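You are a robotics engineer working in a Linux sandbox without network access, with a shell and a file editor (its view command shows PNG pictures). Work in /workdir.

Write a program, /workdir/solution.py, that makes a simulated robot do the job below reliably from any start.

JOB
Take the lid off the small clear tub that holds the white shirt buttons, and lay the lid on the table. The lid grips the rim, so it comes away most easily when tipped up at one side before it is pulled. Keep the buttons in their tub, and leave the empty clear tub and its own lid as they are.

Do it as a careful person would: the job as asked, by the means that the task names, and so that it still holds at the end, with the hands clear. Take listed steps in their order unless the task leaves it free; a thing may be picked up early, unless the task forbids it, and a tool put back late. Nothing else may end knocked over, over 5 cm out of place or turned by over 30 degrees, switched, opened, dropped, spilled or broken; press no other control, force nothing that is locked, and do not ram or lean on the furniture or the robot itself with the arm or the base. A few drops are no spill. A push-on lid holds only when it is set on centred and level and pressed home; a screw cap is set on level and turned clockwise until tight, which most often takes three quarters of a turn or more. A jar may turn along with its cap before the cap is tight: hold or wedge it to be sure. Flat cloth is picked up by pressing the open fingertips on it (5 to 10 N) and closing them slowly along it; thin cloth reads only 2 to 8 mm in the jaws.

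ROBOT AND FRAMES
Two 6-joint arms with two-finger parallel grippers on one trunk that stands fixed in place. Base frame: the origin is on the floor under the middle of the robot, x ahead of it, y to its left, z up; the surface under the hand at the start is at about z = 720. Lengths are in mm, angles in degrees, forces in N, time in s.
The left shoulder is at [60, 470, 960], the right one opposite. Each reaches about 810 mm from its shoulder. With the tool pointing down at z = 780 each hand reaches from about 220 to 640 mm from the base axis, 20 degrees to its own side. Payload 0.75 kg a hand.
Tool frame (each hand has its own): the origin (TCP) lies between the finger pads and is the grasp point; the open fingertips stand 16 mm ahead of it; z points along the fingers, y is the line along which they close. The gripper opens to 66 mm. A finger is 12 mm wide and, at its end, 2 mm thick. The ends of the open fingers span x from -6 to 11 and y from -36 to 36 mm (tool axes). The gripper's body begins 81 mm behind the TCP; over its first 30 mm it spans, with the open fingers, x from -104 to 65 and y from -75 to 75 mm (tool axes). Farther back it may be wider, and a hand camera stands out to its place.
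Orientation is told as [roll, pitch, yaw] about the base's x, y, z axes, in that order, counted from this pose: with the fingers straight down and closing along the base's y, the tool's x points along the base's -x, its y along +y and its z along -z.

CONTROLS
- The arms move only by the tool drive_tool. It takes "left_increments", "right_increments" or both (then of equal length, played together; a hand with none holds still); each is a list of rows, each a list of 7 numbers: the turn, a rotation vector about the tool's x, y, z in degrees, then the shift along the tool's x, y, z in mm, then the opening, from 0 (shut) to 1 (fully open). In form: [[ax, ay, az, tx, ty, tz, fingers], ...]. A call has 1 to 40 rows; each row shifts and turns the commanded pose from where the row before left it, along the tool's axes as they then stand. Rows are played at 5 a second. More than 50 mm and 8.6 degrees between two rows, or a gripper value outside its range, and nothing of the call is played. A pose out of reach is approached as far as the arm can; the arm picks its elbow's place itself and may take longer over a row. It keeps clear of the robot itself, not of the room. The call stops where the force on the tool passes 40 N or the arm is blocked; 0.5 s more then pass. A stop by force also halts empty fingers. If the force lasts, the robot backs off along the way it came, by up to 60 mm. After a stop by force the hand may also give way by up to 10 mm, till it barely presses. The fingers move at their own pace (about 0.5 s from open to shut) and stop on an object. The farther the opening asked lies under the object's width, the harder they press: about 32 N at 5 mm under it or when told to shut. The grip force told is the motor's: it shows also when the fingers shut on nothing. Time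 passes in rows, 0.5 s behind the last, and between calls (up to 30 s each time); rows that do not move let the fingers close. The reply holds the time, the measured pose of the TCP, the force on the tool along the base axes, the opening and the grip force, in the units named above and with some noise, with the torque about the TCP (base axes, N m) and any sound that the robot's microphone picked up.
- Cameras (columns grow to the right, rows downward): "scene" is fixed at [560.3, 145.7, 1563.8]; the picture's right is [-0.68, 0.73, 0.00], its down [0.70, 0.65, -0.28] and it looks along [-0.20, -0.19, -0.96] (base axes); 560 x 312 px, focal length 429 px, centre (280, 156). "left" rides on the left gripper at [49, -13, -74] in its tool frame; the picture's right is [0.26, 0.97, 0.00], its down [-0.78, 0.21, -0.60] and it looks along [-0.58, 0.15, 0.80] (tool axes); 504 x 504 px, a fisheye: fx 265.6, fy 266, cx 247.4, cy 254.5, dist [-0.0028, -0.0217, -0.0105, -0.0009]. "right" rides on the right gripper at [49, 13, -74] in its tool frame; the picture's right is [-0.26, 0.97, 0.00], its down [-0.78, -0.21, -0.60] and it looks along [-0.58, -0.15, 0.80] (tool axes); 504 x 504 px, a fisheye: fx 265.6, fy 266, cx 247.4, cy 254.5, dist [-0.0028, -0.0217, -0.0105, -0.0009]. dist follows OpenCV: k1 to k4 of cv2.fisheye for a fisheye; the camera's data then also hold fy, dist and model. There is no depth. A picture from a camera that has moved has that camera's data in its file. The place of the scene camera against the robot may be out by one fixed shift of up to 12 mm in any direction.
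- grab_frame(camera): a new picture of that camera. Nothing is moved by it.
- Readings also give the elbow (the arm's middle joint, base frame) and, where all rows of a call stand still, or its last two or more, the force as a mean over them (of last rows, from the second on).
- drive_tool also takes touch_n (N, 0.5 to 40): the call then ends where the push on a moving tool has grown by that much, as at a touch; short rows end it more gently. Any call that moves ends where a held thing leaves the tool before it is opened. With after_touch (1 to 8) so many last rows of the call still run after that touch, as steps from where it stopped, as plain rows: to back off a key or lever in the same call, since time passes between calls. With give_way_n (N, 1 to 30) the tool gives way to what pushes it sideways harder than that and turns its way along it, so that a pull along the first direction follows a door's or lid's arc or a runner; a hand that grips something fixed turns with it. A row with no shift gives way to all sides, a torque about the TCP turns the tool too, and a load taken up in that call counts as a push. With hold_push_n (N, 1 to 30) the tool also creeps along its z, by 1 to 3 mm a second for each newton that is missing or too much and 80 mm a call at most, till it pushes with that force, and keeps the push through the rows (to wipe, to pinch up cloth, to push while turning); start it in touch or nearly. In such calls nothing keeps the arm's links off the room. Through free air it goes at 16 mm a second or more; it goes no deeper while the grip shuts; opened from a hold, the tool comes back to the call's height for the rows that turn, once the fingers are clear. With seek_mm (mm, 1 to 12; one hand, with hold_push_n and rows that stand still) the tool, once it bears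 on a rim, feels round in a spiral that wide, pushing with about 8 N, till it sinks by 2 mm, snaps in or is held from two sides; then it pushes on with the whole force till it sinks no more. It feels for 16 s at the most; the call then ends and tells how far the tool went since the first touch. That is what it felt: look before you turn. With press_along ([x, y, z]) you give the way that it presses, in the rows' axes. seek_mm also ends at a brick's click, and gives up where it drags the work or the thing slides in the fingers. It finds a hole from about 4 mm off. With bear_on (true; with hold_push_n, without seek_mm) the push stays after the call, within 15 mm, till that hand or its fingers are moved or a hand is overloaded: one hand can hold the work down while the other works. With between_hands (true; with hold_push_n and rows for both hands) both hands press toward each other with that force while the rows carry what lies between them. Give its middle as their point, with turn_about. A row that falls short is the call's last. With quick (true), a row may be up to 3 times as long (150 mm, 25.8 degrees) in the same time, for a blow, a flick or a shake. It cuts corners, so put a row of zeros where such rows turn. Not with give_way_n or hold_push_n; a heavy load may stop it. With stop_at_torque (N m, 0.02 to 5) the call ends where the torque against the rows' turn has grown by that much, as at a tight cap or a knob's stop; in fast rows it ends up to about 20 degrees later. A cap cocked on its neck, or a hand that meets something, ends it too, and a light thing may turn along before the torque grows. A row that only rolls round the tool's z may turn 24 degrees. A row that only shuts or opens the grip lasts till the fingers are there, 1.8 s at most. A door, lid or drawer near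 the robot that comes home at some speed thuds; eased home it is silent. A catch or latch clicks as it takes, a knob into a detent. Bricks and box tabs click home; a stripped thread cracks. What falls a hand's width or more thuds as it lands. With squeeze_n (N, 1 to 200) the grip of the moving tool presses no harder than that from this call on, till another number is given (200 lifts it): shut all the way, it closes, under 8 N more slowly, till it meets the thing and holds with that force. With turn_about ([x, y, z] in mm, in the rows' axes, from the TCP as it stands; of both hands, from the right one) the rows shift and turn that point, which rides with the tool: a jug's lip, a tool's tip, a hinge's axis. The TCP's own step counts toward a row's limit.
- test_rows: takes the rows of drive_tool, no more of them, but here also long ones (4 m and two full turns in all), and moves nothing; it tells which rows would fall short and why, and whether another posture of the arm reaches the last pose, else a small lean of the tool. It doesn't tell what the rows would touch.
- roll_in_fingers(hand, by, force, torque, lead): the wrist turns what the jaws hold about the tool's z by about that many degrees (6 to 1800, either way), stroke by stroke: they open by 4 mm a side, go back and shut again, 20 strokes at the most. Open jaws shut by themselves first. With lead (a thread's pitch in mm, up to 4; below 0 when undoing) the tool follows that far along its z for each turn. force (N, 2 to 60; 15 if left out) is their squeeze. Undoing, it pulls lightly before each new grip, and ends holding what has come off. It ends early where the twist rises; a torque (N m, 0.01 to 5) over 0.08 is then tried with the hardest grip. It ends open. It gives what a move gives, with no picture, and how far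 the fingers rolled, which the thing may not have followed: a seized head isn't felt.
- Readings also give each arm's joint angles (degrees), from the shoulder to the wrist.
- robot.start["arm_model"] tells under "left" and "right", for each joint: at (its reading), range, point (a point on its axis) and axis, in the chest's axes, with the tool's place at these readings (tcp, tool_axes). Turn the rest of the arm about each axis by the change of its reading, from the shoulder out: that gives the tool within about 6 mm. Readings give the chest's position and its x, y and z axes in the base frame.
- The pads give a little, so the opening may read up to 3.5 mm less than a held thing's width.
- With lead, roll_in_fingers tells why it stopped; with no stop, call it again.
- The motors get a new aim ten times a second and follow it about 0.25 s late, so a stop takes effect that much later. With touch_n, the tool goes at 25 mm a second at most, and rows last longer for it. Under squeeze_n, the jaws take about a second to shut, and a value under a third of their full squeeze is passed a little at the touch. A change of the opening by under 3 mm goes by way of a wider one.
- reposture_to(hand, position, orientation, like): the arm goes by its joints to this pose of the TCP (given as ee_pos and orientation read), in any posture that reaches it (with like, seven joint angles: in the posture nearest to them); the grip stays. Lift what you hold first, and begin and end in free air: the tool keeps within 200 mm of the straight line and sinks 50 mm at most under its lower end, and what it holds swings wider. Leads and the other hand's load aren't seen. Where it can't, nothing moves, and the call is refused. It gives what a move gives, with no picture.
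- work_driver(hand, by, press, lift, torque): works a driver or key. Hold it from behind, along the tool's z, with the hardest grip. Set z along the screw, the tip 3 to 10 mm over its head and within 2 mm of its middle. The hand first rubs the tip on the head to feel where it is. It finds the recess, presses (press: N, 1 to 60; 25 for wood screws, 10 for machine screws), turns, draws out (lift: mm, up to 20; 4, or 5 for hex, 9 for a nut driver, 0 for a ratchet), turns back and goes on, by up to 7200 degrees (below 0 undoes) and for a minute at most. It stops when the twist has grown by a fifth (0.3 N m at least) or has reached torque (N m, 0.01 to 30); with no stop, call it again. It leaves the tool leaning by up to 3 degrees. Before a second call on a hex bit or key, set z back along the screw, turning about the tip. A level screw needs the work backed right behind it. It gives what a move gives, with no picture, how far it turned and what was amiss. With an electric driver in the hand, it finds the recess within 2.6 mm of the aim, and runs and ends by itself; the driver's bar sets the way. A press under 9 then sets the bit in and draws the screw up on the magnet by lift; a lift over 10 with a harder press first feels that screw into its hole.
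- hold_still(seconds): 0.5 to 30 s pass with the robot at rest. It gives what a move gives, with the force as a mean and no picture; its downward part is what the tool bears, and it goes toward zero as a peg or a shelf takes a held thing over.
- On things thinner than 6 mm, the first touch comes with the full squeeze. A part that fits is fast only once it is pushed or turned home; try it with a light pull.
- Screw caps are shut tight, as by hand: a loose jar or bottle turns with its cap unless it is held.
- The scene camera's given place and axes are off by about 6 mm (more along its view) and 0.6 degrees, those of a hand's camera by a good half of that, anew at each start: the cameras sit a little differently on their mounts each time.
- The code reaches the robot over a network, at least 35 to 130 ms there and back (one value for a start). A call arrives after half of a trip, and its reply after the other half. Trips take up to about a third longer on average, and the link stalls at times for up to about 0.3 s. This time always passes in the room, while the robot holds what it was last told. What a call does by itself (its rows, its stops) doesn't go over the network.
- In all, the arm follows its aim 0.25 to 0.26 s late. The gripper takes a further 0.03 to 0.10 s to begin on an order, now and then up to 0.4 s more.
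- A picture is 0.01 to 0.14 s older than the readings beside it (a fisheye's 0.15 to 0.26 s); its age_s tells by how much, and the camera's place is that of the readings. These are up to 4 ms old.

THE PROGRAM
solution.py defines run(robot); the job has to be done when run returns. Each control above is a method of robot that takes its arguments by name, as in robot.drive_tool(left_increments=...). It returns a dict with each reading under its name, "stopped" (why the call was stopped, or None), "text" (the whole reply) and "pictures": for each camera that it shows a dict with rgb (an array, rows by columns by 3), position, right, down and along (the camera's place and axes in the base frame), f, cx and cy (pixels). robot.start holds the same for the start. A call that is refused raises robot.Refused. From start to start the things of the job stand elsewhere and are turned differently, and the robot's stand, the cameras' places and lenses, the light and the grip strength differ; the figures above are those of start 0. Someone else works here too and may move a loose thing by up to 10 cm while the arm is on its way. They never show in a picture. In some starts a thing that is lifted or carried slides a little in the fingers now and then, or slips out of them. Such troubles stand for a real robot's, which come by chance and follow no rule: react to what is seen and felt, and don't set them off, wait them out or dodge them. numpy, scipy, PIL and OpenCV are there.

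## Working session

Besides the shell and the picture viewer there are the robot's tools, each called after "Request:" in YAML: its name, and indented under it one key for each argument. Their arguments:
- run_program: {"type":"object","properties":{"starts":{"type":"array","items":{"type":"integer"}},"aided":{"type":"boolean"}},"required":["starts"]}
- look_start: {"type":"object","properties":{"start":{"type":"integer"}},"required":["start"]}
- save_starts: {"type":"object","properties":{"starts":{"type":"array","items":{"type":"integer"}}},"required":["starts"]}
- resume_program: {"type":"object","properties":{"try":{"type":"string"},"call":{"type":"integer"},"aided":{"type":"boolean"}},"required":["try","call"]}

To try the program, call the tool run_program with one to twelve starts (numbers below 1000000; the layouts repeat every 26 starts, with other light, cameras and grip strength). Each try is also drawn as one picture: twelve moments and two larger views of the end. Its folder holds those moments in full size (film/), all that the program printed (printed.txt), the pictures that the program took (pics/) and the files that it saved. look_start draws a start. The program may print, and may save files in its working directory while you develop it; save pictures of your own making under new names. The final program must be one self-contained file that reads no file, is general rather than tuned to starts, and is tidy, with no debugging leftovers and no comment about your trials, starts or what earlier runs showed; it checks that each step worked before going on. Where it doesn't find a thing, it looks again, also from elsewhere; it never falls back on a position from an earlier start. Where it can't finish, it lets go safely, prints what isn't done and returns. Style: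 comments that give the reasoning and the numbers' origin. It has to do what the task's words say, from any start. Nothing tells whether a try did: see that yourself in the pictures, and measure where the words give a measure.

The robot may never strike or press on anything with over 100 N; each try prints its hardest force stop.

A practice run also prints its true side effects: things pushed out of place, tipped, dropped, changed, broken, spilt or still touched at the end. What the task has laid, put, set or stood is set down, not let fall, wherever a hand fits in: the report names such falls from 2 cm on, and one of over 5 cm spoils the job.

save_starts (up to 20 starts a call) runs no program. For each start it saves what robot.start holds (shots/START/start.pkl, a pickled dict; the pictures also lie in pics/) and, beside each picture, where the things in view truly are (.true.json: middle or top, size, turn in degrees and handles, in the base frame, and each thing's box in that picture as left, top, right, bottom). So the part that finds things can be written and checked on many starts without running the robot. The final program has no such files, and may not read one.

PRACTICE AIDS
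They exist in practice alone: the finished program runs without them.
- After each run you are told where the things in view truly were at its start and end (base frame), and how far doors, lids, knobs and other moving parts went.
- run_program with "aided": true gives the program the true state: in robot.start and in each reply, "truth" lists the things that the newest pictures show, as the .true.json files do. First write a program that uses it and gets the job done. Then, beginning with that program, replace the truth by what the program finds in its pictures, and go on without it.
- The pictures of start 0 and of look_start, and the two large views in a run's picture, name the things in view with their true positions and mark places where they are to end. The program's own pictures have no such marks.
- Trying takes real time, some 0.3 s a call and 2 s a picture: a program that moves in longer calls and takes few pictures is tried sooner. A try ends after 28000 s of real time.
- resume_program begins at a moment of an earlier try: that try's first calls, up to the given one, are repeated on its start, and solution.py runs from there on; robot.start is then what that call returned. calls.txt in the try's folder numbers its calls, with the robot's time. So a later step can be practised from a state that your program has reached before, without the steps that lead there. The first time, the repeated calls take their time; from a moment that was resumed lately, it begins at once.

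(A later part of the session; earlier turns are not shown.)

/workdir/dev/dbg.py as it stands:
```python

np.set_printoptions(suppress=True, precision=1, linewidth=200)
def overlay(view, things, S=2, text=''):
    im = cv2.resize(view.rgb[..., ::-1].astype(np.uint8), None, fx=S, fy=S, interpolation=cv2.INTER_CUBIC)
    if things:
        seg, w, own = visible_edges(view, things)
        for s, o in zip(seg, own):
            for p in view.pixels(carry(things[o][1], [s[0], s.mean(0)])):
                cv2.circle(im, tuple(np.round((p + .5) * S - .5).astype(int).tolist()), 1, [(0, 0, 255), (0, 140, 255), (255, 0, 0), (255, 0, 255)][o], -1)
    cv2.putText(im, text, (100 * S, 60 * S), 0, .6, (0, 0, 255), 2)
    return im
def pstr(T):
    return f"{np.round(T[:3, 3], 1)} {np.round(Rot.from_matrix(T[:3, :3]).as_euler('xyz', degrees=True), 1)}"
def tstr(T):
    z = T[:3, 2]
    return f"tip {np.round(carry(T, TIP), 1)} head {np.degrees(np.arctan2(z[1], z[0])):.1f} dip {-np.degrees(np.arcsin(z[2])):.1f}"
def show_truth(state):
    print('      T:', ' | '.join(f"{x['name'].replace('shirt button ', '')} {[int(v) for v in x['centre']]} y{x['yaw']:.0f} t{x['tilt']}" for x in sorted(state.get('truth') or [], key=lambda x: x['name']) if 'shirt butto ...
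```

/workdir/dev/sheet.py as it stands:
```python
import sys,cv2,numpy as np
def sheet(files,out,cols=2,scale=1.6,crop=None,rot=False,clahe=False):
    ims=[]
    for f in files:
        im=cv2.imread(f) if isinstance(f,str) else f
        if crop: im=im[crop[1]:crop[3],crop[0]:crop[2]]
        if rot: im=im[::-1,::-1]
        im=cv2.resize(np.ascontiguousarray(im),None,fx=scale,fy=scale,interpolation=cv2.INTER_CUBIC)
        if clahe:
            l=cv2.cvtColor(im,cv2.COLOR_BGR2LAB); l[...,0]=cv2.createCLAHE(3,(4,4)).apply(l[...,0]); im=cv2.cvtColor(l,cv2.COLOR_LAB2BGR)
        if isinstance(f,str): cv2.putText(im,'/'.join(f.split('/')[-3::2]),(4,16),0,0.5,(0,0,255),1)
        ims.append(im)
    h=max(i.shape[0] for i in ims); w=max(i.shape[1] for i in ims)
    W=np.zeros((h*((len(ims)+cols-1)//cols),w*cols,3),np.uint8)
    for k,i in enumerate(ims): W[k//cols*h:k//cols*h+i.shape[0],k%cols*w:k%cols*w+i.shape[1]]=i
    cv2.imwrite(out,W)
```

View /workdir/pics/a.png

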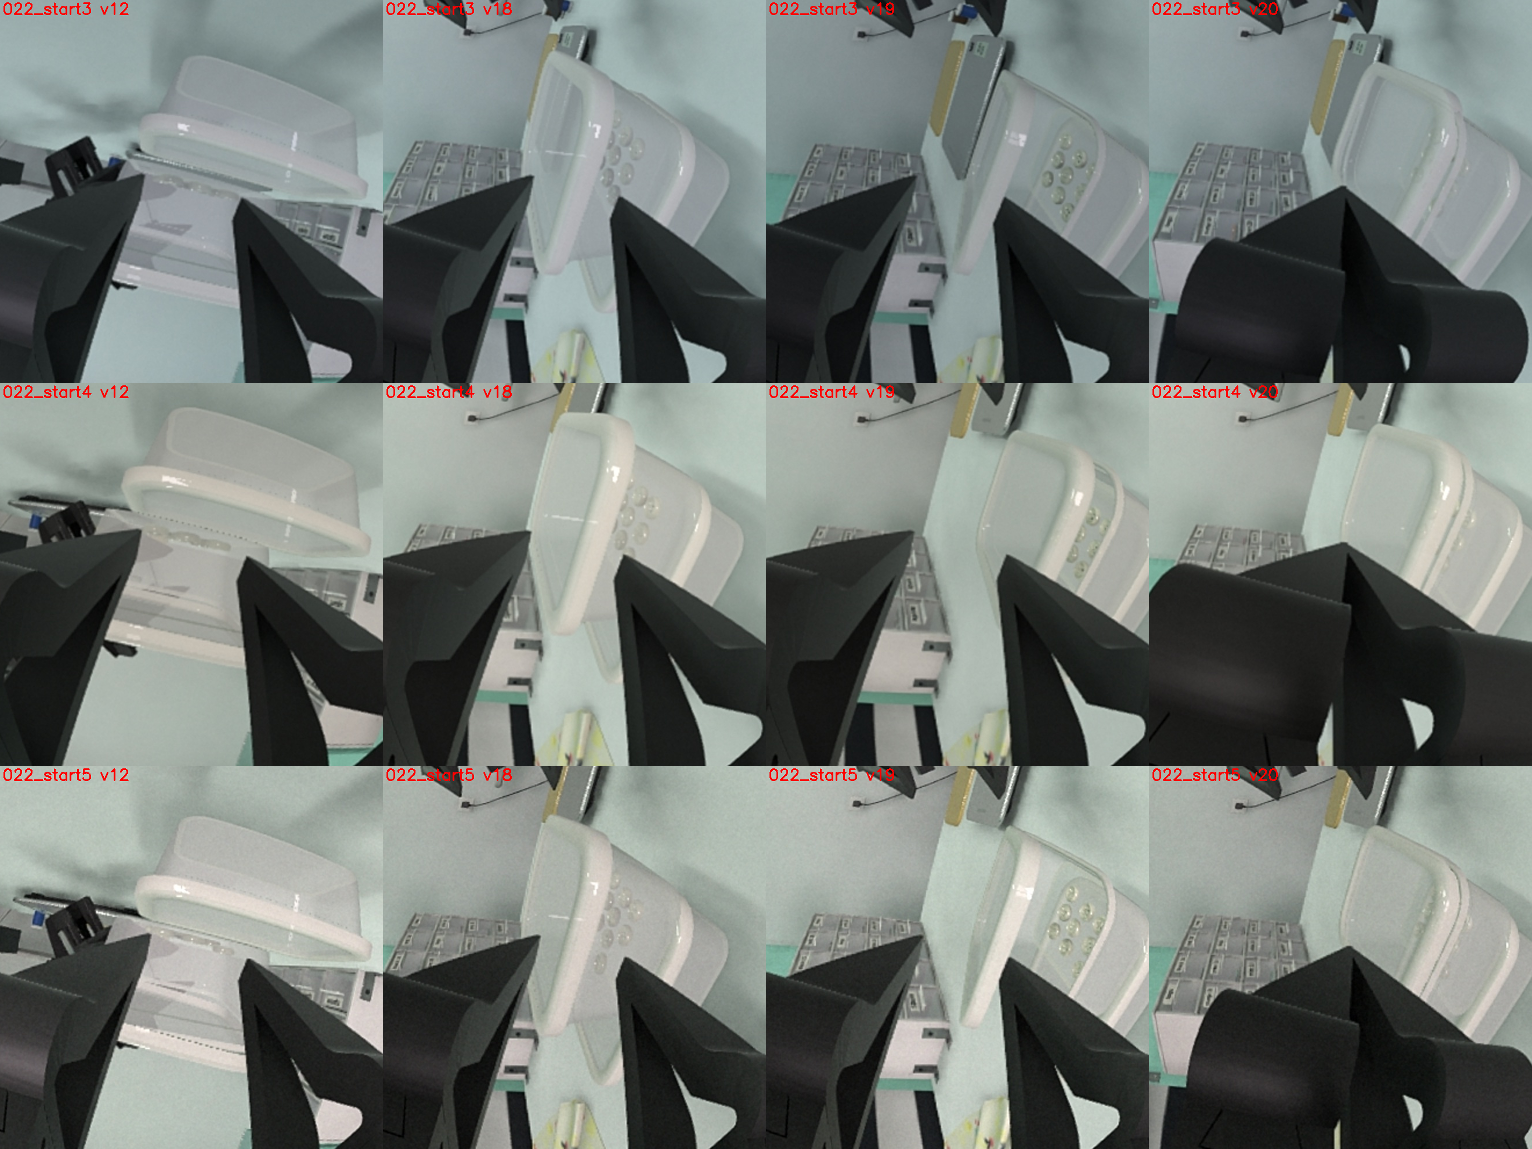

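```bash
cd /workdir && wc -l src/*.py && cat mk.sh && cat src/a_geometry.py && cat src/b_vision.py
```

```text
  152 src/a_geometry.py
  217 src/b_vision.py
  178 src/c_arm.py
  149 src/d_job.py
   53 src/dbg.py
  749 total
#!/bin/bash
cd /workdir/src; cat a_geometry.py b_vision.py c_arm.py dbg.py d_job.py $1 > ../solution.py; python3 -m py_compile ../solution.py
from collections import namedtuple

import cv2
import numpy as np
from scipy.ndimage import gaussian_filter1d
from scipy.spatial.transform import Rotation as Rot

LID = (43.0, 58.0, 20.4)
LID_LOW, LID_TOP = 34.9, 41.7
FOOT = (31.8, 46.8, 13.2)
SHOULDER = (37.4, 52.4, 14.8)
SHOULDER_Z = 32.0
TUB_HEIGHT = 42.0
TABLE_Z = 720.0
TIP = np.array([3.8, 0.0, 16.0])
FULL_OPENING = 66.0
FINGER_OUTLINE = np.array([[16.1, 48.7, -20], [9.0, 32.7, 16], [-1.35, 32.7, 16.2], [-20.2, 37.6, -40]])
TOOL_DOWN = np.diag([-1.0, 1.0, -1.0])


def unit(v):
    return v / np.maximum(np.linalg.norm(v, axis=-1, keepdims=True), 1e-9)

def frame(rot=None, at=(0, 0, 0)):
    T = np.eye(4)
    if rot is not None:
        T[:3, :3] = rot
    T[:3, 3] = at
    return T

def shift(x, y=None, z=None):
    return frame(at=x if y is None else (x, y, z))

def turn(rotvec, about=(0, 0, 0)):
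    rot = Rot.from_rotvec(rotvec, degrees=True).as_matrix()
    return frame(rot, about - rot @ np.asarray(about, float))

def flat(x, y, yaw, z=0.0):
    return shift(x, y, z) @ turn([0, 0, yaw])

def carry(T, points):
    return np.asarray(points, float) @ T[:3, :3].T + T[:3, 3]

inv = np.linalg.inv

def yaw_of(T):
    return np.degrees(np.arctan2(T[1, 0], T[0, 0]))

def angle_between(A, B):
    return np.degrees(Rot.from_matrix(A[:3, :3].T @ B[:3, :3]).magnitude())

def tool_pose(tip, heading, dip, roll=0.0, point=TIP):
    h, d = np.radians([heading, dip])
    z = np.array([np.cos(h) * np.cos(d), np.sin(h) * np.cos(d), -np.sin(d)])
    y = np.array([-np.sin(h), np.cos(h), 0.0])
    return frame(np.column_stack([np.cross(y, z), y, z]), tip) @ turn([0, 0, roll]) @ shift(-np.asarray(point))

def between(A, B, t):
    rotvec = Rot.from_matrix(A[:3, :3].T @ B[:3, :3]).as_rotvec()
    tip = (1 - t) * carry(A, TIP) + t * carry(B, TIP)
    return frame(A[:3, :3] @ Rot.from_rotvec(t * rotvec).as_matrix(), tip) @ shift(-TIP)


class View:
    def __init__(self, picture):
        self.lens = picture
        self.rgb = np.ascontiguousarray(picture["rgb"], dtype=np.float32)
        axes = np.column_stack([picture["right"], picture["down"], picture["along"]])
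        self.pose = frame(Rot.from_matrix(axes).as_matrix(), picture["position"])
        self.usable = np.ones(self.rgb.shape[:2], np.float32)
        if picture.get("model") == "fisheye":
            rows, cols = np.indices(self.usable.shape)
            self.usable[np.hypot(cols - picture["cx"], rows - picture["cy"]) > 262] = 0

    def pixels(self, points):
        lens = self.lens
        q = carry(inv(self.pose), points)
        if lens.get("model") == "fisheye":
            r = np.hypot(q[..., 0], q[..., 1]) + 1e-9
            angle = np.arctan2(r, q[..., 2])
            scale = angle * (1 + sum(k * angle ** (2 * i + 2) for i, k in enumerate(lens["dist"]))) / r
        else:
            scale = 1 / q[..., 2]
        return q[..., :2] * scale[..., None] * [lens["f"], lens.get("fy", lens["f"])] + [lens["cx"], lens["cy"]]


def sample(image, pixels):
    grid = pixels.reshape(len(pixels), -1, 2).astype(np.float32)
    return cv2.remap(image, grid, None, cv2.INTER_LINEAR).reshape(pixels.shape[:-1] + image.shape[2:])


def ring(shape, z, inset=0.0):
    a, b, r = shape
    points, normals = [], []
    centres = np.array([[1, 1], [-1, 1], [-1, -1], [1, -1], [1, 1]]) * [a - r, b - r]
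    for k in range(4):
        for angle in np.radians(90 * k + np.linspace(0, 90, 5)):
            normals.append(np.array([np.cos(angle), np.sin(angle)]))
            points.append(centres[k] + (r - inset) * normals[-1])
        first = points[-1]
        for t in np.linspace(0, 1, 8 if k % 2 else 5)[1:-1]:
            normals.append(normals[-1])
            points.append(first + t * (centres[k + 1] - centres[k]))
    return np.c_[points, np.full(len(points), z)], np.c_[normals, np.zeros(len(points))]

TOP_RING, OUTWARD = ring(LID, LID_TOP)
LOW_RING = ring(LID, LID_LOW)[0]
FOOT_RING = ring(FOOT, 0.0)[0]
SHOULDER_RING = ring(SHOULDER, SHOULDER_Z)[0]

def links(points):
    return np.stack([points, np.roll(points, -1, 0)], 1)

def facing(low, high, eye):
    low, high = links(low), links(high)
    normal = np.cross(low[:, 1] - low[:, 0], high.mean(1) - low.mean(1))
    return ((eye - low.mean(1)) * normal).sum(1) > 0

def lid_edges(eye):
    near = facing(LOW_RING, TOP_RING, eye)
    sides = near != np.roll(near, 1)
    above, below = eye[2] > LID_TOP, eye[2] < LID_LOW
    top, low = links(TOP_RING), links(LOW_RING)
    return [(top[near], 0.4 if above else 1.0), (low[near], 0.6 if below else 1.0),
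            (top[~near & above], 1.0), (low[~near & below], 0.6),
            (np.stack([LOW_RING[sides], TOP_RING[sides]], 1), 1.5)]

def tub_edges(eye):
    near = facing(FOOT_RING, SHOULDER_RING, eye)
    sides = near != np.roll(near, 1)
    low, rise = FOOT_RING[sides], (SHOULDER_RING - FOOT_RING)[sides] / 3
    walls = [(np.stack([low + k * rise, low + (k + 1) * rise], 1), 1.2) for k in range(3)]
    return [(links(FOOT_RING)[near], 0.8)] + walls

PARTS = {"lid": (lid_edges, np.vstack([TOP_RING, LOW_RING])),
         "tub": (tub_edges, np.vstack([FOOT_RING, SHOULDER_RING]))}

def visible_edges(view, things):
    """things: (kind, pose) from the top down"""
    segments, weights, owners, hulls = [], [], [], []
    for index, (kind, pose) in enumerate(things):
        edges, corners = PARTS[kind]
        for group, weight in edges(carry(inv(pose), view.pose[:3, 3])):
            for segment, middle in zip(group, view.pixels(carry(pose, group.mean(1)))):
                if all(cv2.pointPolygonTest(hull, tuple(middle), True) < -1 for hull in hulls):
                    segments.append(segment)
                    weights.append(weight)
                    owners.append(index)
        hulls.append(cv2.convexHull(view.pixels(carry(pose, corners)).astype(np.float32)))
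    return np.array(segments), np.array(weights), np.array(owners)


STEP_PX = 0.5
RNG = np.random.default_rng(0)


def edge_profiles(view, ends, reach):
    along = ends[:, 1] - ends[:, 0]
    normal = unit(along)[:, ::-1] * [-1, 1]
    offsets = np.arange(-reach, reach + 0.01, STEP_PX)
    grid = (ends[:, None, None, 0] + np.linspace(0, 1, 12)[:, None, None] * along[:, None, None]
            + offsets[:, None] * normal[:, None, None])
    colour = sample(view.rgb, grid).mean(1)
    slope = gaussian_filter1d(colour, 0.9 / STEP_PX, axis=1, order=1) / STEP_PX
    usable = sample(view.usable, grid).min(1) > 0.99
    return normal, slope, usable


def edge_evidence(slope, usable):
    size = np.linalg.norm(slope, axis=-1) / np.sqrt(3)
    peak = (size >= np.roll(size, 1, 1)) & (size > np.roll(size, -1, 1)) & usable
    return peak * size ** 2 / (size ** 2 + 1.3 ** 2)


def fit_edges(view, outline, x, spread, reach, evidence=edge_evidence):
    place, weights = outline(x)
    ends = place(x)
    normal, slope, usable = edge_profiles(view, ends, reach + 4)
    weights = weights * np.clip(np.linalg.norm(ends[:, 1] - ends[:, 0], axis=1) / 8, 0, 1)
    marks = evidence(slope, usable)
    free = np.flatnonzero(spread)
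    basis, offset = np.diag(spread)[free], x[free] / spread[free]
    jac = np.array([((place(x + 0.01 * d) - ends).mean(1) * normal).sum(1) / 0.01 for d in basis])
    rows, middle = np.arange(len(ends)), (marks.shape[1] - 1) / 2
    if not usable.any():
        return 0.0, x

    def score(u, blur):
        table = np.minimum(gaussian_filter1d(marks, blur / STEP_PX, axis=1) * blur / STEP_PX * 2.507, 1)
        table = np.where(usable, table - table[usable].mean(), 0)
        at = np.clip(middle + u @ jac / STEP_PX, 0, 2 * middle - 1e-6)
        k = at.astype(int)
        value = table[rows, k] * (k + 1 - at) + table[rows, k + 1] * (at - k)
        return value @ weights - 0.25 * ((u + offset) ** 2).sum(-1)

    stiffness = (jac * weights) @ jac.T / weights.sum()

    def jitter(px, n):
        cov = inv(stiffness / px ** 2 + np.eye(len(free)) * max(1, 4 / px))
        return RNG.standard_normal((n, len(free))) @ np.linalg.cholesky(cov).T

    swarm = np.vstack([np.zeros(len(free)), jitter(reach / 4, 2400)])
    for px in np.geomspace(max(reach / 10, 0.6), reach / 40, 12):
        best = swarm[np.argsort(-score(swarm, np.clip(1.5 * px, 1.0, 2.5)))[:20]]
        swarm = np.vstack([best, np.repeat(best, 30, 0) + jitter(px, 600)])
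    values = score(swarm, 1.0)
    seen = weights @ usable[:, int(middle)]
    return values.max() / max(seen, 0.5 * weights.sum()), x + swarm[values.argmax()] @ basis


def search_edges(view, outline, spread, starts, evidence=edge_evidence):
    spread = np.array(spread, float)
    guesses = np.zeros((starts, len(spread)))
    guesses[1:] = RNG.uniform(-1.7, 1.7, guesses[1:].shape) * spread * np.isin(np.arange(len(spread)), (0, 1, 2, 6, 7))
    for reach, keep in ((24, starts // 4 + 2), (12, 3), (8, 2), (5, 1), (3, 1)):
        fits = sorted((fit_edges(view, outline, x, spread, reach, evidence) for x in guesses), key=lambda fit: -fit[0])
        guesses = [x for _, x in fits[:keep]]
    return fits[0]


def finger_edges(opening):
    outline = FINGER_OUTLINE - [0, (FULL_OPENING - opening) / 2, 0]
    segments = []
    for finger in (outline, (outline * [1, -1, 1])[::-1]):
        for a, b in zip(finger, finger[1:]):
            points = a + np.linspace(0.12, 0.88, 4)[:, None] * (b - a)
            segments.append(links(points)[:-1])
    return np.vstack(segments)


def finger_evidence(slope, usable):
    return edge_evidence(np.maximum(slope, 0) / 5, usable)


def fit_mount(view, tool, opening):
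    segments = finger_edges(opening)

    def outline(_):
        return (lambda x: view.pixels(carry(tool, segments - x))), np.full(len(segments), 3.0)
    quality, x = search_edges(view, outline, [4, 4, 4], 8, finger_evidence)
    print("mount", x, round(quality, 2))  # dbg
    return x


def mask_fingers(view, tool, opening):
    outline = np.vstack([FINGER_OUTLINE, [[-25, 60, -55], [20, 62, -50]]]) - [0, (FULL_OPENING - opening) / 2, 0]
    for side in (1, -1):
        ends = links(outline * [1, side, 1])
        points = ends[:, :1] + np.linspace(0, 1, 8)[:, None] * (ends[:, 1:] - ends[:, :1])
        polygon = np.round(view.pixels(carry(tool, points.reshape(-1, 3)))).astype(np.int32)
        cv2.fillPoly(view.usable, [polygon], 0)
        cv2.polylines(view.usable, [polygon], True, 0, 7)


Stack = namedtuple("Stack", "lower tub lid")


def loose(mm, degrees):
    return [mm, mm, mm, degrees, degrees, degrees]


def sliding(mm, degrees):
    return [mm, mm, 0, 0, 0, degrees]


FIXED = loose(0, 0)


def moved(x, about):
    return shift(x[:3]) @ turn(x[3:6], about)


def fit_things(view, things, spread):
    def outline(x):
        segments, weights, owners = visible_edges(view, things(x))

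        def place(x):
            T = np.array([pose for _, pose in things(x)])[owners]
            return view.pixels(segments @ T[:, :3, :3].transpose(0, 2, 1) + T[:, None, :3, 3])
        return place, weights
    return search_edges(view, outline, spread, int(2 * spread[0]))


def stack_things(stack):
    things = [("lid", stack.lid), ("tub", stack.tub), ("lid", stack.lower), ("tub", stack.lower)]
    return [(kind, pose) for kind, pose in things if pose is not None]


def fit_stack(view, stack, whole, tub=FIXED, lid=FIXED):
    def posed(x):
        error = moved(x[:6], stack.tub[:3, 3])
        slide = error @ stack.tub @ moved(x[6:12], (0, 0, TUB_HEIGHT / 2)) @ inv(stack.tub)
        return Stack(error @ stack.lower, slide @ stack.tub,
                     None if stack.lid is None else slide @ stack.lid @ moved(x[12:], (0, 0, LID_TOP)))
    quality, x = fit_things(view, lambda x: stack_things(posed(x)), whole + tub + lid)
    dbg_fit(view, stack, (whole, tub, lid), posed(x), quality)  # dbg
    return quality, posed(x)


CELL = 2.0
YAWS = np.arange(-90, 90, 5)


def grid(xs, ys, z=0.0):
    return np.stack(np.meshgrid(np.arange(*xs, CELL), np.arange(*ys, CELL), [z], indexing="ij"), -1)[:, :, 0]


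def top_view(view, points):
    pixels = view.pixels(points)
    seen = cv2.erode(sample(view.usable, pixels), np.ones((3, 3))) > 0.99
    return sample(cv2.GaussianBlur(view.rgb, None, 0.7), pixels), seen


def edge_field(colour, seen):
    gx, gy = np.gradient(colour, axis=(0, 1))
    doubled = ((gx + 1j * gy) ** 2).mean(-1)
    return seen * doubled / (np.abs(doubled) + 2.5 ** 2)


def unlike_table(colour, seen):
    ratio = np.log((colour + 10) / (np.percentile(colour[seen], 65, axis=0) + 10))
    return seen & ((ratio.mean(-1) < -0.55) | (np.ptp(ratio, axis=-1) > 0.3))


def beyond_lid(points):
    a, b, r = LID
    out = np.sign(points[..., :2]) * np.maximum(np.abs(points[..., :2]) - [a - r, b - r], 0)
    return np.linalg.norm(out, axis=-1) - r, np.arctan2(out[..., 1], out[..., 0])


def correlate(field, template):
    return sum(cv2.filter2D(part(field).astype(np.float32), -1, part(template), borderType=cv2.BORDER_CONSTANT)
               for part in (np.real, np.imag))


def rim_scores(field):
    scores = []
    for yaw in YAWS:
        distance, normal = beyond_lid(carry(flat(0, 0, -yaw), grid((-72, 73), (-72, 73))))
        band = np.exp(-0.5 * ((distance + 2) / 2.5) ** 2 + 2j * (normal + np.radians(yaw)))
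        sides = [band * (np.round(normal / np.pi * 2) % 4 == k) for k in range(4)]
        scores.append([correlate(field, side / np.abs(side).sum()) for side in sides])
    return np.array(scores)


def find_lower(view, upper):
    local = grid((-130, 131), (-130, 131))
    eye = carry(inv(upper), view.pose[:3, 3])
    distance = beyond_lid(local + (eye - local) * TUB_HEIGHT / eye[2])[0]
    field = edge_field(*top_view(view, carry(upper, local))) * np.select([distance > 4, distance < -16], [1, 0.5])
    scores = rim_scores(field).mean(1)
    for score, yaw in zip(scores, YAWS):
        score *= beyond_lid(carry(flat(0, 0, -yaw), local))[0] < -5
    k, i, j = np.unravel_index(scores.argmax(), scores.shape)
    return upper @ flat(*local[i, j, :2], YAWS[k], -TUB_HEIGHT)


def find_stacks(view):
    points = grid((200, 780), (-400, 480), TABLE_Z + 2 * TUB_HEIGHT)
    colour, seen = top_view(view, points)
    pale = cv2.dilate(unlike_table(colour, seen).astype(np.uint8), np.ones((11, 11))) == 0
    sides = rim_scores(edge_field(colour, seen & pale))
    scores = (sides.mean(1) + sides.min(1)) / 2
    for _ in range(4):
        k, i, j = np.unravel_index(scores.argmax(), scores.shape)
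        upper = flat(*points[i, j, :2], YAWS[k], TABLE_Z + TUB_HEIGHT)
        yield scores.max(), Stack(find_lower(view, upper), upper, upper)
        alike = np.abs((YAWS - YAWS[k] + 90) % 180 - 90) < 40
        scores[alike[:, None, None] & (np.linalg.norm(points - points[i, j], axis=-1) < 50)] = 0
```

```bash
cd /workdir && cat src/c_arm.py && cat src/d_job.py && cat src/dbg.py
```

```text
class Trouble(Exception):
    pass


class Arm:
    LAG = np.array([[-0.15, -2.8, 0, -0.9, -0.15, -0.35, -0.25], [0.13, -0.2, 0, 0.2, 0.4, 0.45, 0.3]])

    def __init__(self, robot, hand, state, model):
        self.robot, self.hand, self.state = robot, hand, state
        chest = np.array(state["chest position"])
        self.zero, self.limits = np.array(model["at"]), np.array(model["range"])
        self.points, self.axes = np.array(model["point"]) + chest, np.array(model["axis"])
        self.home = frame(Rot.from_matrix(np.array(model["tool_axes"]).T).as_matrix(), model["tcp"] + chest)
        self.joints = np.flatnonzero(np.linalg.norm(self.axes, axis=1) > 0.5)
        self.lag = self.LAG.copy()
        self.command = self.pose
        self.gap = FULL_OPENING
        self.mount = None
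        self.force = np.zeros(3)

    def read(self, name):
        return np.array(self.state[f"{self.hand}_{name}"], float)

    @property
    def pose(self):
        return frame(Rot.from_euler("xyz", self.read("orientation"), degrees=True).as_matrix() @ TOOL_DOWN,
                     self.read("ee_pos"))

    @property
    def angles(self):
        return self.solve(self.pose, self.read("joint angles"))[0]

    def forward(self, q):
        T, lines = np.eye(4), []
        for j in self.joints:
            lines.append((carry(T, self.points[j]), T[:3, :3] @ self.axes[j]))
            T = T @ turn(self.axes[j] * (q[j] - self.zero[j]), self.points[j])
        return T @ self.home, np.array(lines)

    def jacobian(self, q):
        T, lines = self.forward(q)
        return np.hstack([np.cross(lines[:, 1], T[:3, 3] - lines[:, 0]) / 1000, lines[:, 1]])

    STIFFNESS = np.array([155, 195, 210, 78, 45, 10.4])

    def windup(self, q, force):
        wrench = np.r_[force, np.cross(self.forward(q)[0][:3, :3] @ TIP / 1000, force)]
        extra = np.zeros(7)
        extra[self.joints] = np.degrees(self.jacobian(q) @ wrench / self.STIFFNESS)
        return extra

    def solve(self, pose, seed):
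        q = np.array(seed, float)
        for _ in range(60):
            T, lines = self.forward(q)
            miss = np.r_[pose[:3, 3] - T[:3, 3], 200 * Rot.from_matrix(pose[:3, :3] @ T[:3, :3].T).as_rotvec()]
            if np.linalg.norm(miss) < 0.02:
                break
            jac = np.hstack([np.cross(lines[:, 1], T[:3, 3] - lines[:, 0]), 200 * lines[:, 1]])
            step = np.degrees(np.linalg.solve(jac @ jac.T + 25 * np.eye(6), jac @ miss))
            q[self.joints] += step * min(1, 15 / np.abs(step).max())
            q = np.clip(q, *self.limits.T)
        return q, np.linalg.norm(miss)

    def rows_to(self, command, gap, parts):
        start, rows = self.command, []
        for k in range(parts):
            pose = between(start, command, (k + 1) / parts)
            step = inv(self.command) @ pose
            rows.append([*Rot.from_matrix(step[:3, :3]).as_rotvec(degrees=True).tolist(), *step[:3, 3].tolist(), float(gap / FULL_OPENING)])
            self.command = pose
        self.gap = gap
        return rows

    def play(self, commands, gap=None, **options):
        return drive({self: [(c, self.gap if gap is None else gap) for c in commands]}, **options)

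    def grip(self, gap, rows=1, **options):
        self.play([self.command] * rows, gap, **options)
        return float(self.read("opening"))

    def plan(self, poses, force=None, gaps=None):
        q = self.angles
        lag = self.solve(self.command, q)[0] - q - self.windup(q, self.force)
        forces = np.linspace(self.force, self.force if force is None else force, len(poses) + 1)
        gaps = [self.gap] + list([self.gap] * len(poses) if gaps is None else gaps)
        way = np.zeros(7, int)
        anchor = q.copy()
        steps = []
        for k, pose in enumerate(poses):
            target, miss = self.solve(pose, q)
            if miss > 3:
                raise Trouble(f"the {self.hand} hand cannot reach where it is needed")
            moved = np.abs(target - anchor) > 0.04
            before = way
            way = np.where(moved, np.sign(target - anchor), way).astype(int)
            anchor = np.where(moved, target, anchor)
            lag = np.where(way == 0, lag, self.lag[(way > 0).astype(int), np.arange(7)])
            if not steps or way[1] != before[1]:
                steps.append((self.forward(q + lag + self.windup(q, forces[k]))[0], gaps[k]))
            q = target
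            steps.append((self.forward(q + lag + self.windup(q, forces[k + 1]))[0], gaps[k + 1]))
        self.force, self.aim, self.way = forces[-1], q, way
        return steps

    def stand(self, force, rows=4):
        q = self.angles
        forces = np.linspace(self.force, force, rows + 1)
        self.force = forces[-1]
        return [(self.forward(q + self.lag.mean(0) + self.windup(q, f))[0], self.gap) for f in forces]

    def follow(self, poses, learn=True, force=None, gaps=None, **options):
        done = drive({self: self.plan(poses, force, gaps)}, **options)
        if learn and done:
            self.lag[(self.way > 0).astype(int), np.arange(7)] += 0.8 * np.clip(self.aim - self.angles, -0.6, 0.6) * (self.way != 0)
        return done

    def line(self, pose, mm=20, degrees=5):
        start = self.pose
        n = int(max(np.linalg.norm(carry(pose, TIP) - carry(start, TIP)) / mm, angle_between(start, pose) / degrees)) + 1
        return [between(start, pose, (k + 1) / n) for k in range(n)]

    def glide(self, pose, mm=20, degrees=5, **options):
        return self.follow(self.line(pose, mm, degrees), **options)

    def settle(self, pose, within=0.8, tries=4, **options):
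        for _ in range(tries):
            self.glide(pose, **options)
            miss = carry(self.pose, TIP) - carry(pose, TIP)
            print("   settle", self.hand, np.round(miss, 1), round(angle_between(pose, self.pose), 1))  # dbg
            if np.linalg.norm(miss) < within:
                break

    def jump(self, pose, seed):
        q, miss = self.solve(pose, seed)
        self.state.update(self.robot.reposture_to(hand=self.hand, position=pose[:3, 3].tolist(), like=q.tolist(),
            orientation=Rot.from_matrix(pose[:3, :3] @ TOOL_DOWN).as_euler("xyz", degrees=True).tolist()))
        self.command = pose

    def look(self):
        reply = self.robot.grab_frame(camera=self.hand)
        self.state["truth"] = reply.get("truth")  # dbg
        listen(self.state, reply)
        view = View(reply["pictures"][self.hand])
        tool, opening = self.pose, float(self.read("opening"))
        if self.mount is None:
            self.mount = fit_mount(view, tool, opening)
        view.pose = shift(tool[:3, :3] @ self.mount) @ view.pose
        mask_fingers(view, tool, opening)
        return view


def listen(state, reply):
    state["sounds"] += [line for line in reply["text"].splitlines() if "heard" in line]
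    dbg_text(reply)  # dbg


def drive(plans, **options):
    rows = {arm: [] for arm in plans}
    for k in range(max(map(len, plans.values()))):
        steps = {arm: plan[min(k, len(plan) - 1)] for arm, plan in plans.items()}
        parts = 1 + int(max(max(np.linalg.norm(command[:3, 3] - arm.command[:3, 3]) / 45, angle_between(command, arm.command) / 8)
                            for arm, (command, _) in steps.items()))
        for arm, step in steps.items():
            rows[arm] += arm.rows_to(*step, parts)
    robot, state = arm.robot, arm.state
    for first in range(0, len(rows[arm]), 40):
        reply = robot.drive_tool(**{f"{arm.hand}_increments": rows[arm][first:first + 40] for arm in plans}, **options)
        state.update(reply)
        listen(state, reply)
        if state["stopped"]:
            print("STOPPED", state["stopped"])  # dbg
            for arm in plans:
                arm.command, arm.force = arm.pose, np.zeros(3)
            return False
    return True


LEFT_POSTURE = [25, 55, 0, 61, 40, 55, -86]
RIGHT_POSTURE = [48, 54, 0, 84, 6, -30, -94]
PROP_GAP, PRY_GAP, HOOK_GAP = 34, 8, 30
HOOK_DIP, LAY_DIP = 12, 30


def wall_inset(z):
    return 10.3 - z * np.tan(np.radians(10))


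class Job:
    def __init__(self, robot):
        self.robot = robot
        self.state = dict(robot.start, sounds=[])
        DBG["state"] = self.state  # dbg
        self.left, self.right = (Arm(robot, hand, self.state, robot.start["arm_model"][hand]) for hand in ("left", "right"))
        self.left.stack = self.right.stack = None
        self.quarter = 0

    def edge(self, arm, thing=None):
        half = LID[1 - self.quarter % 2]
        thing = arm.stack.tub if thing is None else thing
        return thing @ turn([0, 0, 90 * self.quarter]) @ shift(0, half if arm is self.left else -half, 0)

    def see(self, arm, whole=loose(4, 1.5), tub=sliding(2, 1.5), lid=FIXED):
        quality, arm.stack = fit_stack(arm.look(), arm.stack, whole, tub, lid)
        return quality

    def find(self):
        left, right = self.left, self.right
        scene = View(self.robot.start["pictures"]["scene"])
        found = [stack for score, stack in find_stacks(scene) if score > 0.28]
        left.jump(shift(found[0].tub[:3, 3]) @ tool_pose([0, 120, 100], -90, 55), LEFT_POSTURE)
        view = left.look()
        fits = [fit_stack(view, stack, loose(14, 3), sliding(5, 3)) for stack in found]
        best = int(np.argmax([quality for quality, _ in fits]))
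        left.stack = fits[best][1]
        self.place = found[best].tub
        self.quarter = int(np.round((-10 - yaw_of(self.place)) / 90))
        left.glide(self.edge(left) @ tool_pose([0, 35, 30], -90, 30))
        self.see(left, loose(6, 2))
        right.stack = Stack(*(self.place @ inv(left.stack.tub) @ pose for pose in left.stack))
        right.jump(self.edge(right) @ tool_pose([-100, -57, 125], 45, 20, -90), RIGHT_POSTURE)
        self.see(right, loose(14, 3), sliding(1, 1))
        right.glide(self.edge(right) @ tool_pose([-45, -35, 55], 50, 20, -60))
        self.see(right, loose(6, 2), sliding(1, 1))

    def prop(self, clear):
        return self.edge(self.left) @ tool_pose([0, clear - wall_inset(16), 16], -90, 30, 0, [-1.35, 0, 16])

    def lever(self, clear, z):
        return self.edge(self.right) @ tool_pose([-3 - 0.3 * clear, wall_inset(z) - clear, z], 54, 13, -50, [-1.35, PRY_GAP / 2 + 1, 16])

    def approach(self):
        left, right = self.left, self.right
        left.settle(self.prop(14), tries=1, mm=8)
        self.see(left, tub=sliding(0.7, 0.7))
        left.grip(PROP_GAP)
        right.settle(self.lever(30, 22), tries=1, mm=10)
        self.see(right, tub=sliding(0.7, 0.7))
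        right.grip(PRY_GAP)
        right.settle(self.lever(10, 17), tries=2, mm=5)
        self.see(right, loose(2, 0.7), sliding(0.7, 0.7))
        left.settle(self.prop(0), tries=3, mm=3)
        right.settle(self.lever(4, 17), tries=2, mm=3)
        right.glide(self.lever(-2, 18), mm=2, learn=False)
        dbg_rep(self, "touch", left)  # dbg

    def pry(self, squeeze):
        left, right = self.left, self.right
        inward = {left: -self.edge(left)[:3, 1] * [1, 1, 0], right: self.edge(right)[:3, 1] * [1, 1, 0]}
        before = carry(left.pose, TIP)
        drive({arm: arm.plan(arm.line(shift(2, 0, 9) @ arm.pose, 1.2), force=6 * way) for arm, way in inward.items()})
        dbg_rep(self, "6N", left)  # dbg
        drive({arm: arm.stand(squeeze * way, 6) for arm, way in inward.items()})
        dbg_rep(self, "full", left)  # dbg
        for gap in (12, 16, 20, 24, 28):
            right.grip(gap)
            print("gap", gap, right.read("opening"))  # dbg
        dbg_rep(self, "pried", left)  # dbg
        drift = (carry(left.pose, TIP) - before) * [1, 1, 0]
        drive({arm: arm.stand(0 * way, 6) for arm, way in inward.items()})
        dbg_rep(self, "0N", left)  # dbg
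        right.glide(shift(-20 * inward[right]) @ right.pose, mm=2, learn=False)
        dbg_rep(self, "off", left)  # dbg
        left.glide(shift(-30 * inward[left]) @ left.pose, mm=4, learn=False)
        right.glide(self.edge(right) @ tool_pose([-50, -35, 65], 50, 22, -90))
        right.grip(FULL_OPENING)
        tub = shift(drift) @ right.stack.tub
        hinge = self.edge(left, tub)
        right.stack = right.stack._replace(tub=tub, lid=hinge @ shift(-1, 3, 0) @ turn([-2, 0, 0], (0, 0, 40)) @ inv(hinge) @ tub)
        self.see(right, loose(6, 2), sliding(4, 3), loose(2.5, 2))

    def share(self, source, arm):
        arm.stack = Stack(*(None if pose is None else arm.stack.lower @ inv(source.stack.lower) @ pose for pose in source.stack))

    def hook(self, y, z, gap=HOOK_GAP, dip=HOOK_DIP):
        return tool_pose([0, y, z], -90, dip, -90, TIP + [0, gap / 2, 0])

    def take(self):
        left = self.left
        self.share(self.right, left)
        left.glide(self.edge(left) @ self.hook(40, 55, dip=25))
        left.grip(HOOK_GAP)
        self.see(left, loose(12, 3), sliding(2.5, 2), loose(2, 1.5))
        left.settle(self.edge(left) @ self.hook(18, 25), tries=2, mm=6)
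        self.see(left, loose(4, 1.5), sliding(1.5, 1), loose(1.5, 1))
        edge = self.edge(left)
        left.settle(edge @ self.hook(-1.5, 26), tries=2, mm=3)
        dbg_rep(self, "under", left)  # dbg
        left.glide(edge @ self.hook(-1.5, 42), mm=2)
        left.glide(edge @ self.hook(-6, 70), mm=3)
        dbg_rep(self, "tipped", left)  # dbg
        gaps = (26, 22, 18, 14, 10, 7)
        left.follow([edge @ self.hook(-6, 70, gap) for gap in gaps], gaps=gaps)
        left.grip(0, 2)
        dbg_rep(self, "pinched", left)  # dbg
        left.glide(edge @ self.hook(-6, 95, 6), mm=6)
        dbg_rep(self, "lifted", self.right)  # dbg
        return left.read("opening") > 2

    def lay(self):
        left = self.left
        spot = shift(-140, 10, -TUB_HEIGHT) @ self.edge(left)
        def held(z, gap, dip=LAY_DIP):
            return spot @ self.hook(np.sqrt(111 ** 2 - min(z, 56) ** 2) - 116, z, gap, dip)
        left.glide(held(130, 6, HOOK_DIP))
        left.glide(held(70, 6), mm=10)
        dbg_rep(self, "above", left)  # dbg
        left.glide(held(42, 6), mm=3)
        dbg_rep(self, "far edge down", left)  # dbg
        gaps = (6, 9, 12, 16, 20, 25, 30, 35, 40, 45, 50, 55, 60, 60, 60)
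        left.follow([held(z, gap) for z, gap in zip(np.linspace(42, 2, len(gaps)), gaps)], gaps=gaps, learn=False)
        dbg_rep(self, "lowered", left)  # dbg
        print("tip z", carry(inv(spot) @ left.pose, TIP + [0, 30, 0]))  # dbg
        left.glide(spot @ self.hook(15, 3, 60, 50), mm=3, degrees=3, learn=False)
        left.glide(spot @ self.hook(40, 80, 60, 55))
        dbg_rep(self, "laid", left)  # dbg


def run(robot):
    job = Job(robot)
    job.find()
    job.approach()
    job.pry(8)
    if job.take():
        job.lay()

import pickle, time
np.set_printoptions(suppress=True, precision=1, linewidth=200)
DBG = {'n': 0, 'state': {}, 'save': True}
import builtins
def print(*a):
    if DBG['save']: builtins.print(*a, file=open('dbg.txt', 'a'))
def overlay(view, things, S=2):
    im = cv2.resize(view.rgb[..., ::-1].astype(np.uint8), None, fx=S, fy=S, interpolation=cv2.INTER_CUBIC)
    if things:
        seg, w, own = visible_edges(view, things)
        for s, o in zip(seg, own):
            for p in view.pixels(carry(things[o][1], [s[0], s.mean(0)])):
                cv2.circle(im, tuple(np.round((p + .5) * S - .5).astype(int).tolist()), 2, [(0, 0, 255), (0, 140, 255), (255, 0, 0), (255, 0, 255)][o], -1)
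    return im
def pstr(T):
    return "(%.1f %.1f %.1f; %.1f %.1f %.1f)" % (*T[:3, 3], *Rot.from_matrix(T[:3, :3]).as_euler('xyz', degrees=True))
def truth():
    return ' | '.join(f"{x['name'].replace('shirt button ', '').replace('sorting tub', 'S').replace('tub lid', 'lid')} {' '.join(str(int(v)) for v in x['centre'])} y{x['yaw']:.0f} t{x['tilt']}" for x in sorted(DBG['state'].get('truth') or [], key=lambda x: x['name']) if 'shirt button tub' in x['name'] or 'sorting' in x['name'])
def dbg_text(reply):
    for line in reply["text"].split("\n"):
        if 'heard' in line or 'stop' in line and not line.startswith('stops so far') or 'short' in line or 'left the' in line: print("    >>", line[:200])
def dbg_pic(view, things=None):
    DBG['n'] += 1
    if DBG['save']: cv2.imwrite(f"v{DBG['n']:02d}.jpg", overlay(view, things))
    t = truth()
    if t != DBG.get('t'): print('      T:', t)
    DBG['t'] = t
def dbg_fit(view, stack, spreads, new, q):
    if not DBG['save']: return
    print(f"fit{DBG['n'] + 1} q{q:.2f}", pstr(new.tub), 'in lo', pstr(inv(new.lower) @ new.tub), '' if new.lid is None or not any(spreads[2]) else 'lid ' + pstr(inv(new.tub) @ new.lid @ shift(0, 0, 38.5)))
    dbg_pic(view, stack_things(new))
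    pickle.dump(dict(lens={k: v for k, v in view.lens.items() if k != 'rgb'}, png=cv2.imencode('.png', view.rgb.astype(np.uint8))[1].tobytes(), pose=view.pose.tolist(), usable=cv2.imencode('.png', view.usable.astype(np.uint8))[1].tobytes(), stack=[p if p is None else p.tolist() for p in stack], new=[p if p is None else p.tolist() for p in new], spreads=spreads, q=float(q), truth=DBG['state'].get('truth')), open(f"f{DBG['n']:02d}.pkl", 'wb'))
def dbg_rep(job, tag, look=None):
    out = [tag, DBG['state'].get('time')]
    for a in (job.left, job.right):
        if a.stack is None: continue
        g = float(a.read('opening')) / 2
        out += [a.hand[0].upper(), carry(inv(a.stack.tub) @ a.pose, [[-1.35, y, 16] for y in (g, -g)]).ravel(), 'F', a.read('force').round(), 'g', a.read('opening'), a.read('grip_force')]
    print('*', *out)
    plain = lambda v: v.tolist() if isinstance(v, np.ndarray) else tuple(map(plain, v)) if isinstance(v, tuple) else v
    keep = {a.hand: {k: plain(getattr(a, k)) for k in ('force', 'lag', 'command', 'gap', 'mount', 'stack')} for a in (job.left, job.right)}
    keep['job'] = {k: plain(v) for k, v in vars(job).items() if k not in ('robot', 'state', 'left', 'right')}
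    keep['model'] = DBG['state']['arm_model']
    open(f"s_{DBG['state']['time']:.1f}.txt", 'w').write(repr(keep))
    if look: dbg_pic(look.look())
def dbg_restore(robot, keep):
    robot.start['arm_model'] = keep['model']
    job = Job(robot)
    arr = lambda v: np.array(v) if isinstance(v, list) else Stack(*map(arr, v)) if isinstance(v, tuple) else v
    for o, d in ((job.left, keep['left']), (job.right, keep['right']), (job, keep['job'])):
        for k, v in d.items(): setattr(o, k, arr(v))
    return job
```

```bash
cd /workdir && ls runs | tail -12 && ls dev && cat dev/pp dev/vs.py dev/rs.py && W=260 dev/pp 'runs/022*'
```

```text
016_start0
017_start0
018_start0
019_start0
020_start0
021_start1
021_start2
021_start21
022_start1
022_start3
022_start4
022_start5
core.py
dbg.py
e1.py
e10.py
e11.py
e12.py
e13.py
e14.py
e15.py
e16.py
e2.py
e3.py
e4.py
e5.py
e6.py
e7.py
e8.py
e9.py
find.py
geo.py
kin.py
lib.py
mk.py
pp
rs.py
sheet.py
t1.py
t2.py
t3.py
t4.py
vs.py
x.py
#!/bin/bash
# pp RUNGLOB [from] [to]
for d in $(ls -d /workdir/runs/$1); do echo "== $(basename $d)"; grep -v '^   settle' $d/dbg.txt | sed -n "/${2:-.}/,/${3:-zzzz}/p" | sed 's/  */ /g' | cut -c1-${W:-170}; done
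import sys,glob; sys.path.insert(0,'/workdir/dev')
from sheet import *
ims=[]
for d in sorted(glob.glob('/workdir/runs/'+sys.argv[1])):
  for n in eval('np.r_['+sys.argv[2]+']'):
    im=cv2.imread(f'{d}/v{n:02d}.jpg')
    if im is None: continue
    im=im[100:760,170:830].copy() if im.shape[0]>900 else cv2.resize(im,(660,368))
    cv2.putText(im,f'{d.split("/")[-1]} v{n}',(4,24),0,.9,(0,0,255),2); ims.append(im)
sheet(ims,'/workdir/pics/a.png',cols=3 if len(ims)<=6 else 4,scale=.75 if len(ims)<=6 else .58)
"""rs.py RUN TAG script : solution that resumes at the report TAG of RUN"""
import sys,glob,os
d=glob.glob(f'/workdir/runs/{sys.argv[1]}')[0]
t=[l[len(sys.argv[2])+3:].split()[0] for l in open(d+'/dbg.txt') if l.startswith(f'* {sys.argv[2]} ')][0]
open('/tmp/tail.py','w').write('\nKEEP = '+open(f'{d}/s_{t}.txt').read()+'\n'+open(sys.argv[3]).read())
os.system('/workdir/mk.sh /tmp/tail.py')
print([l.strip() for l in open(d+'/calls.txt') if abs(float(l.split()[1])-float(t))<.25])ls: cannot access '/workdir/runs/runs/022*': No such file or directory
```

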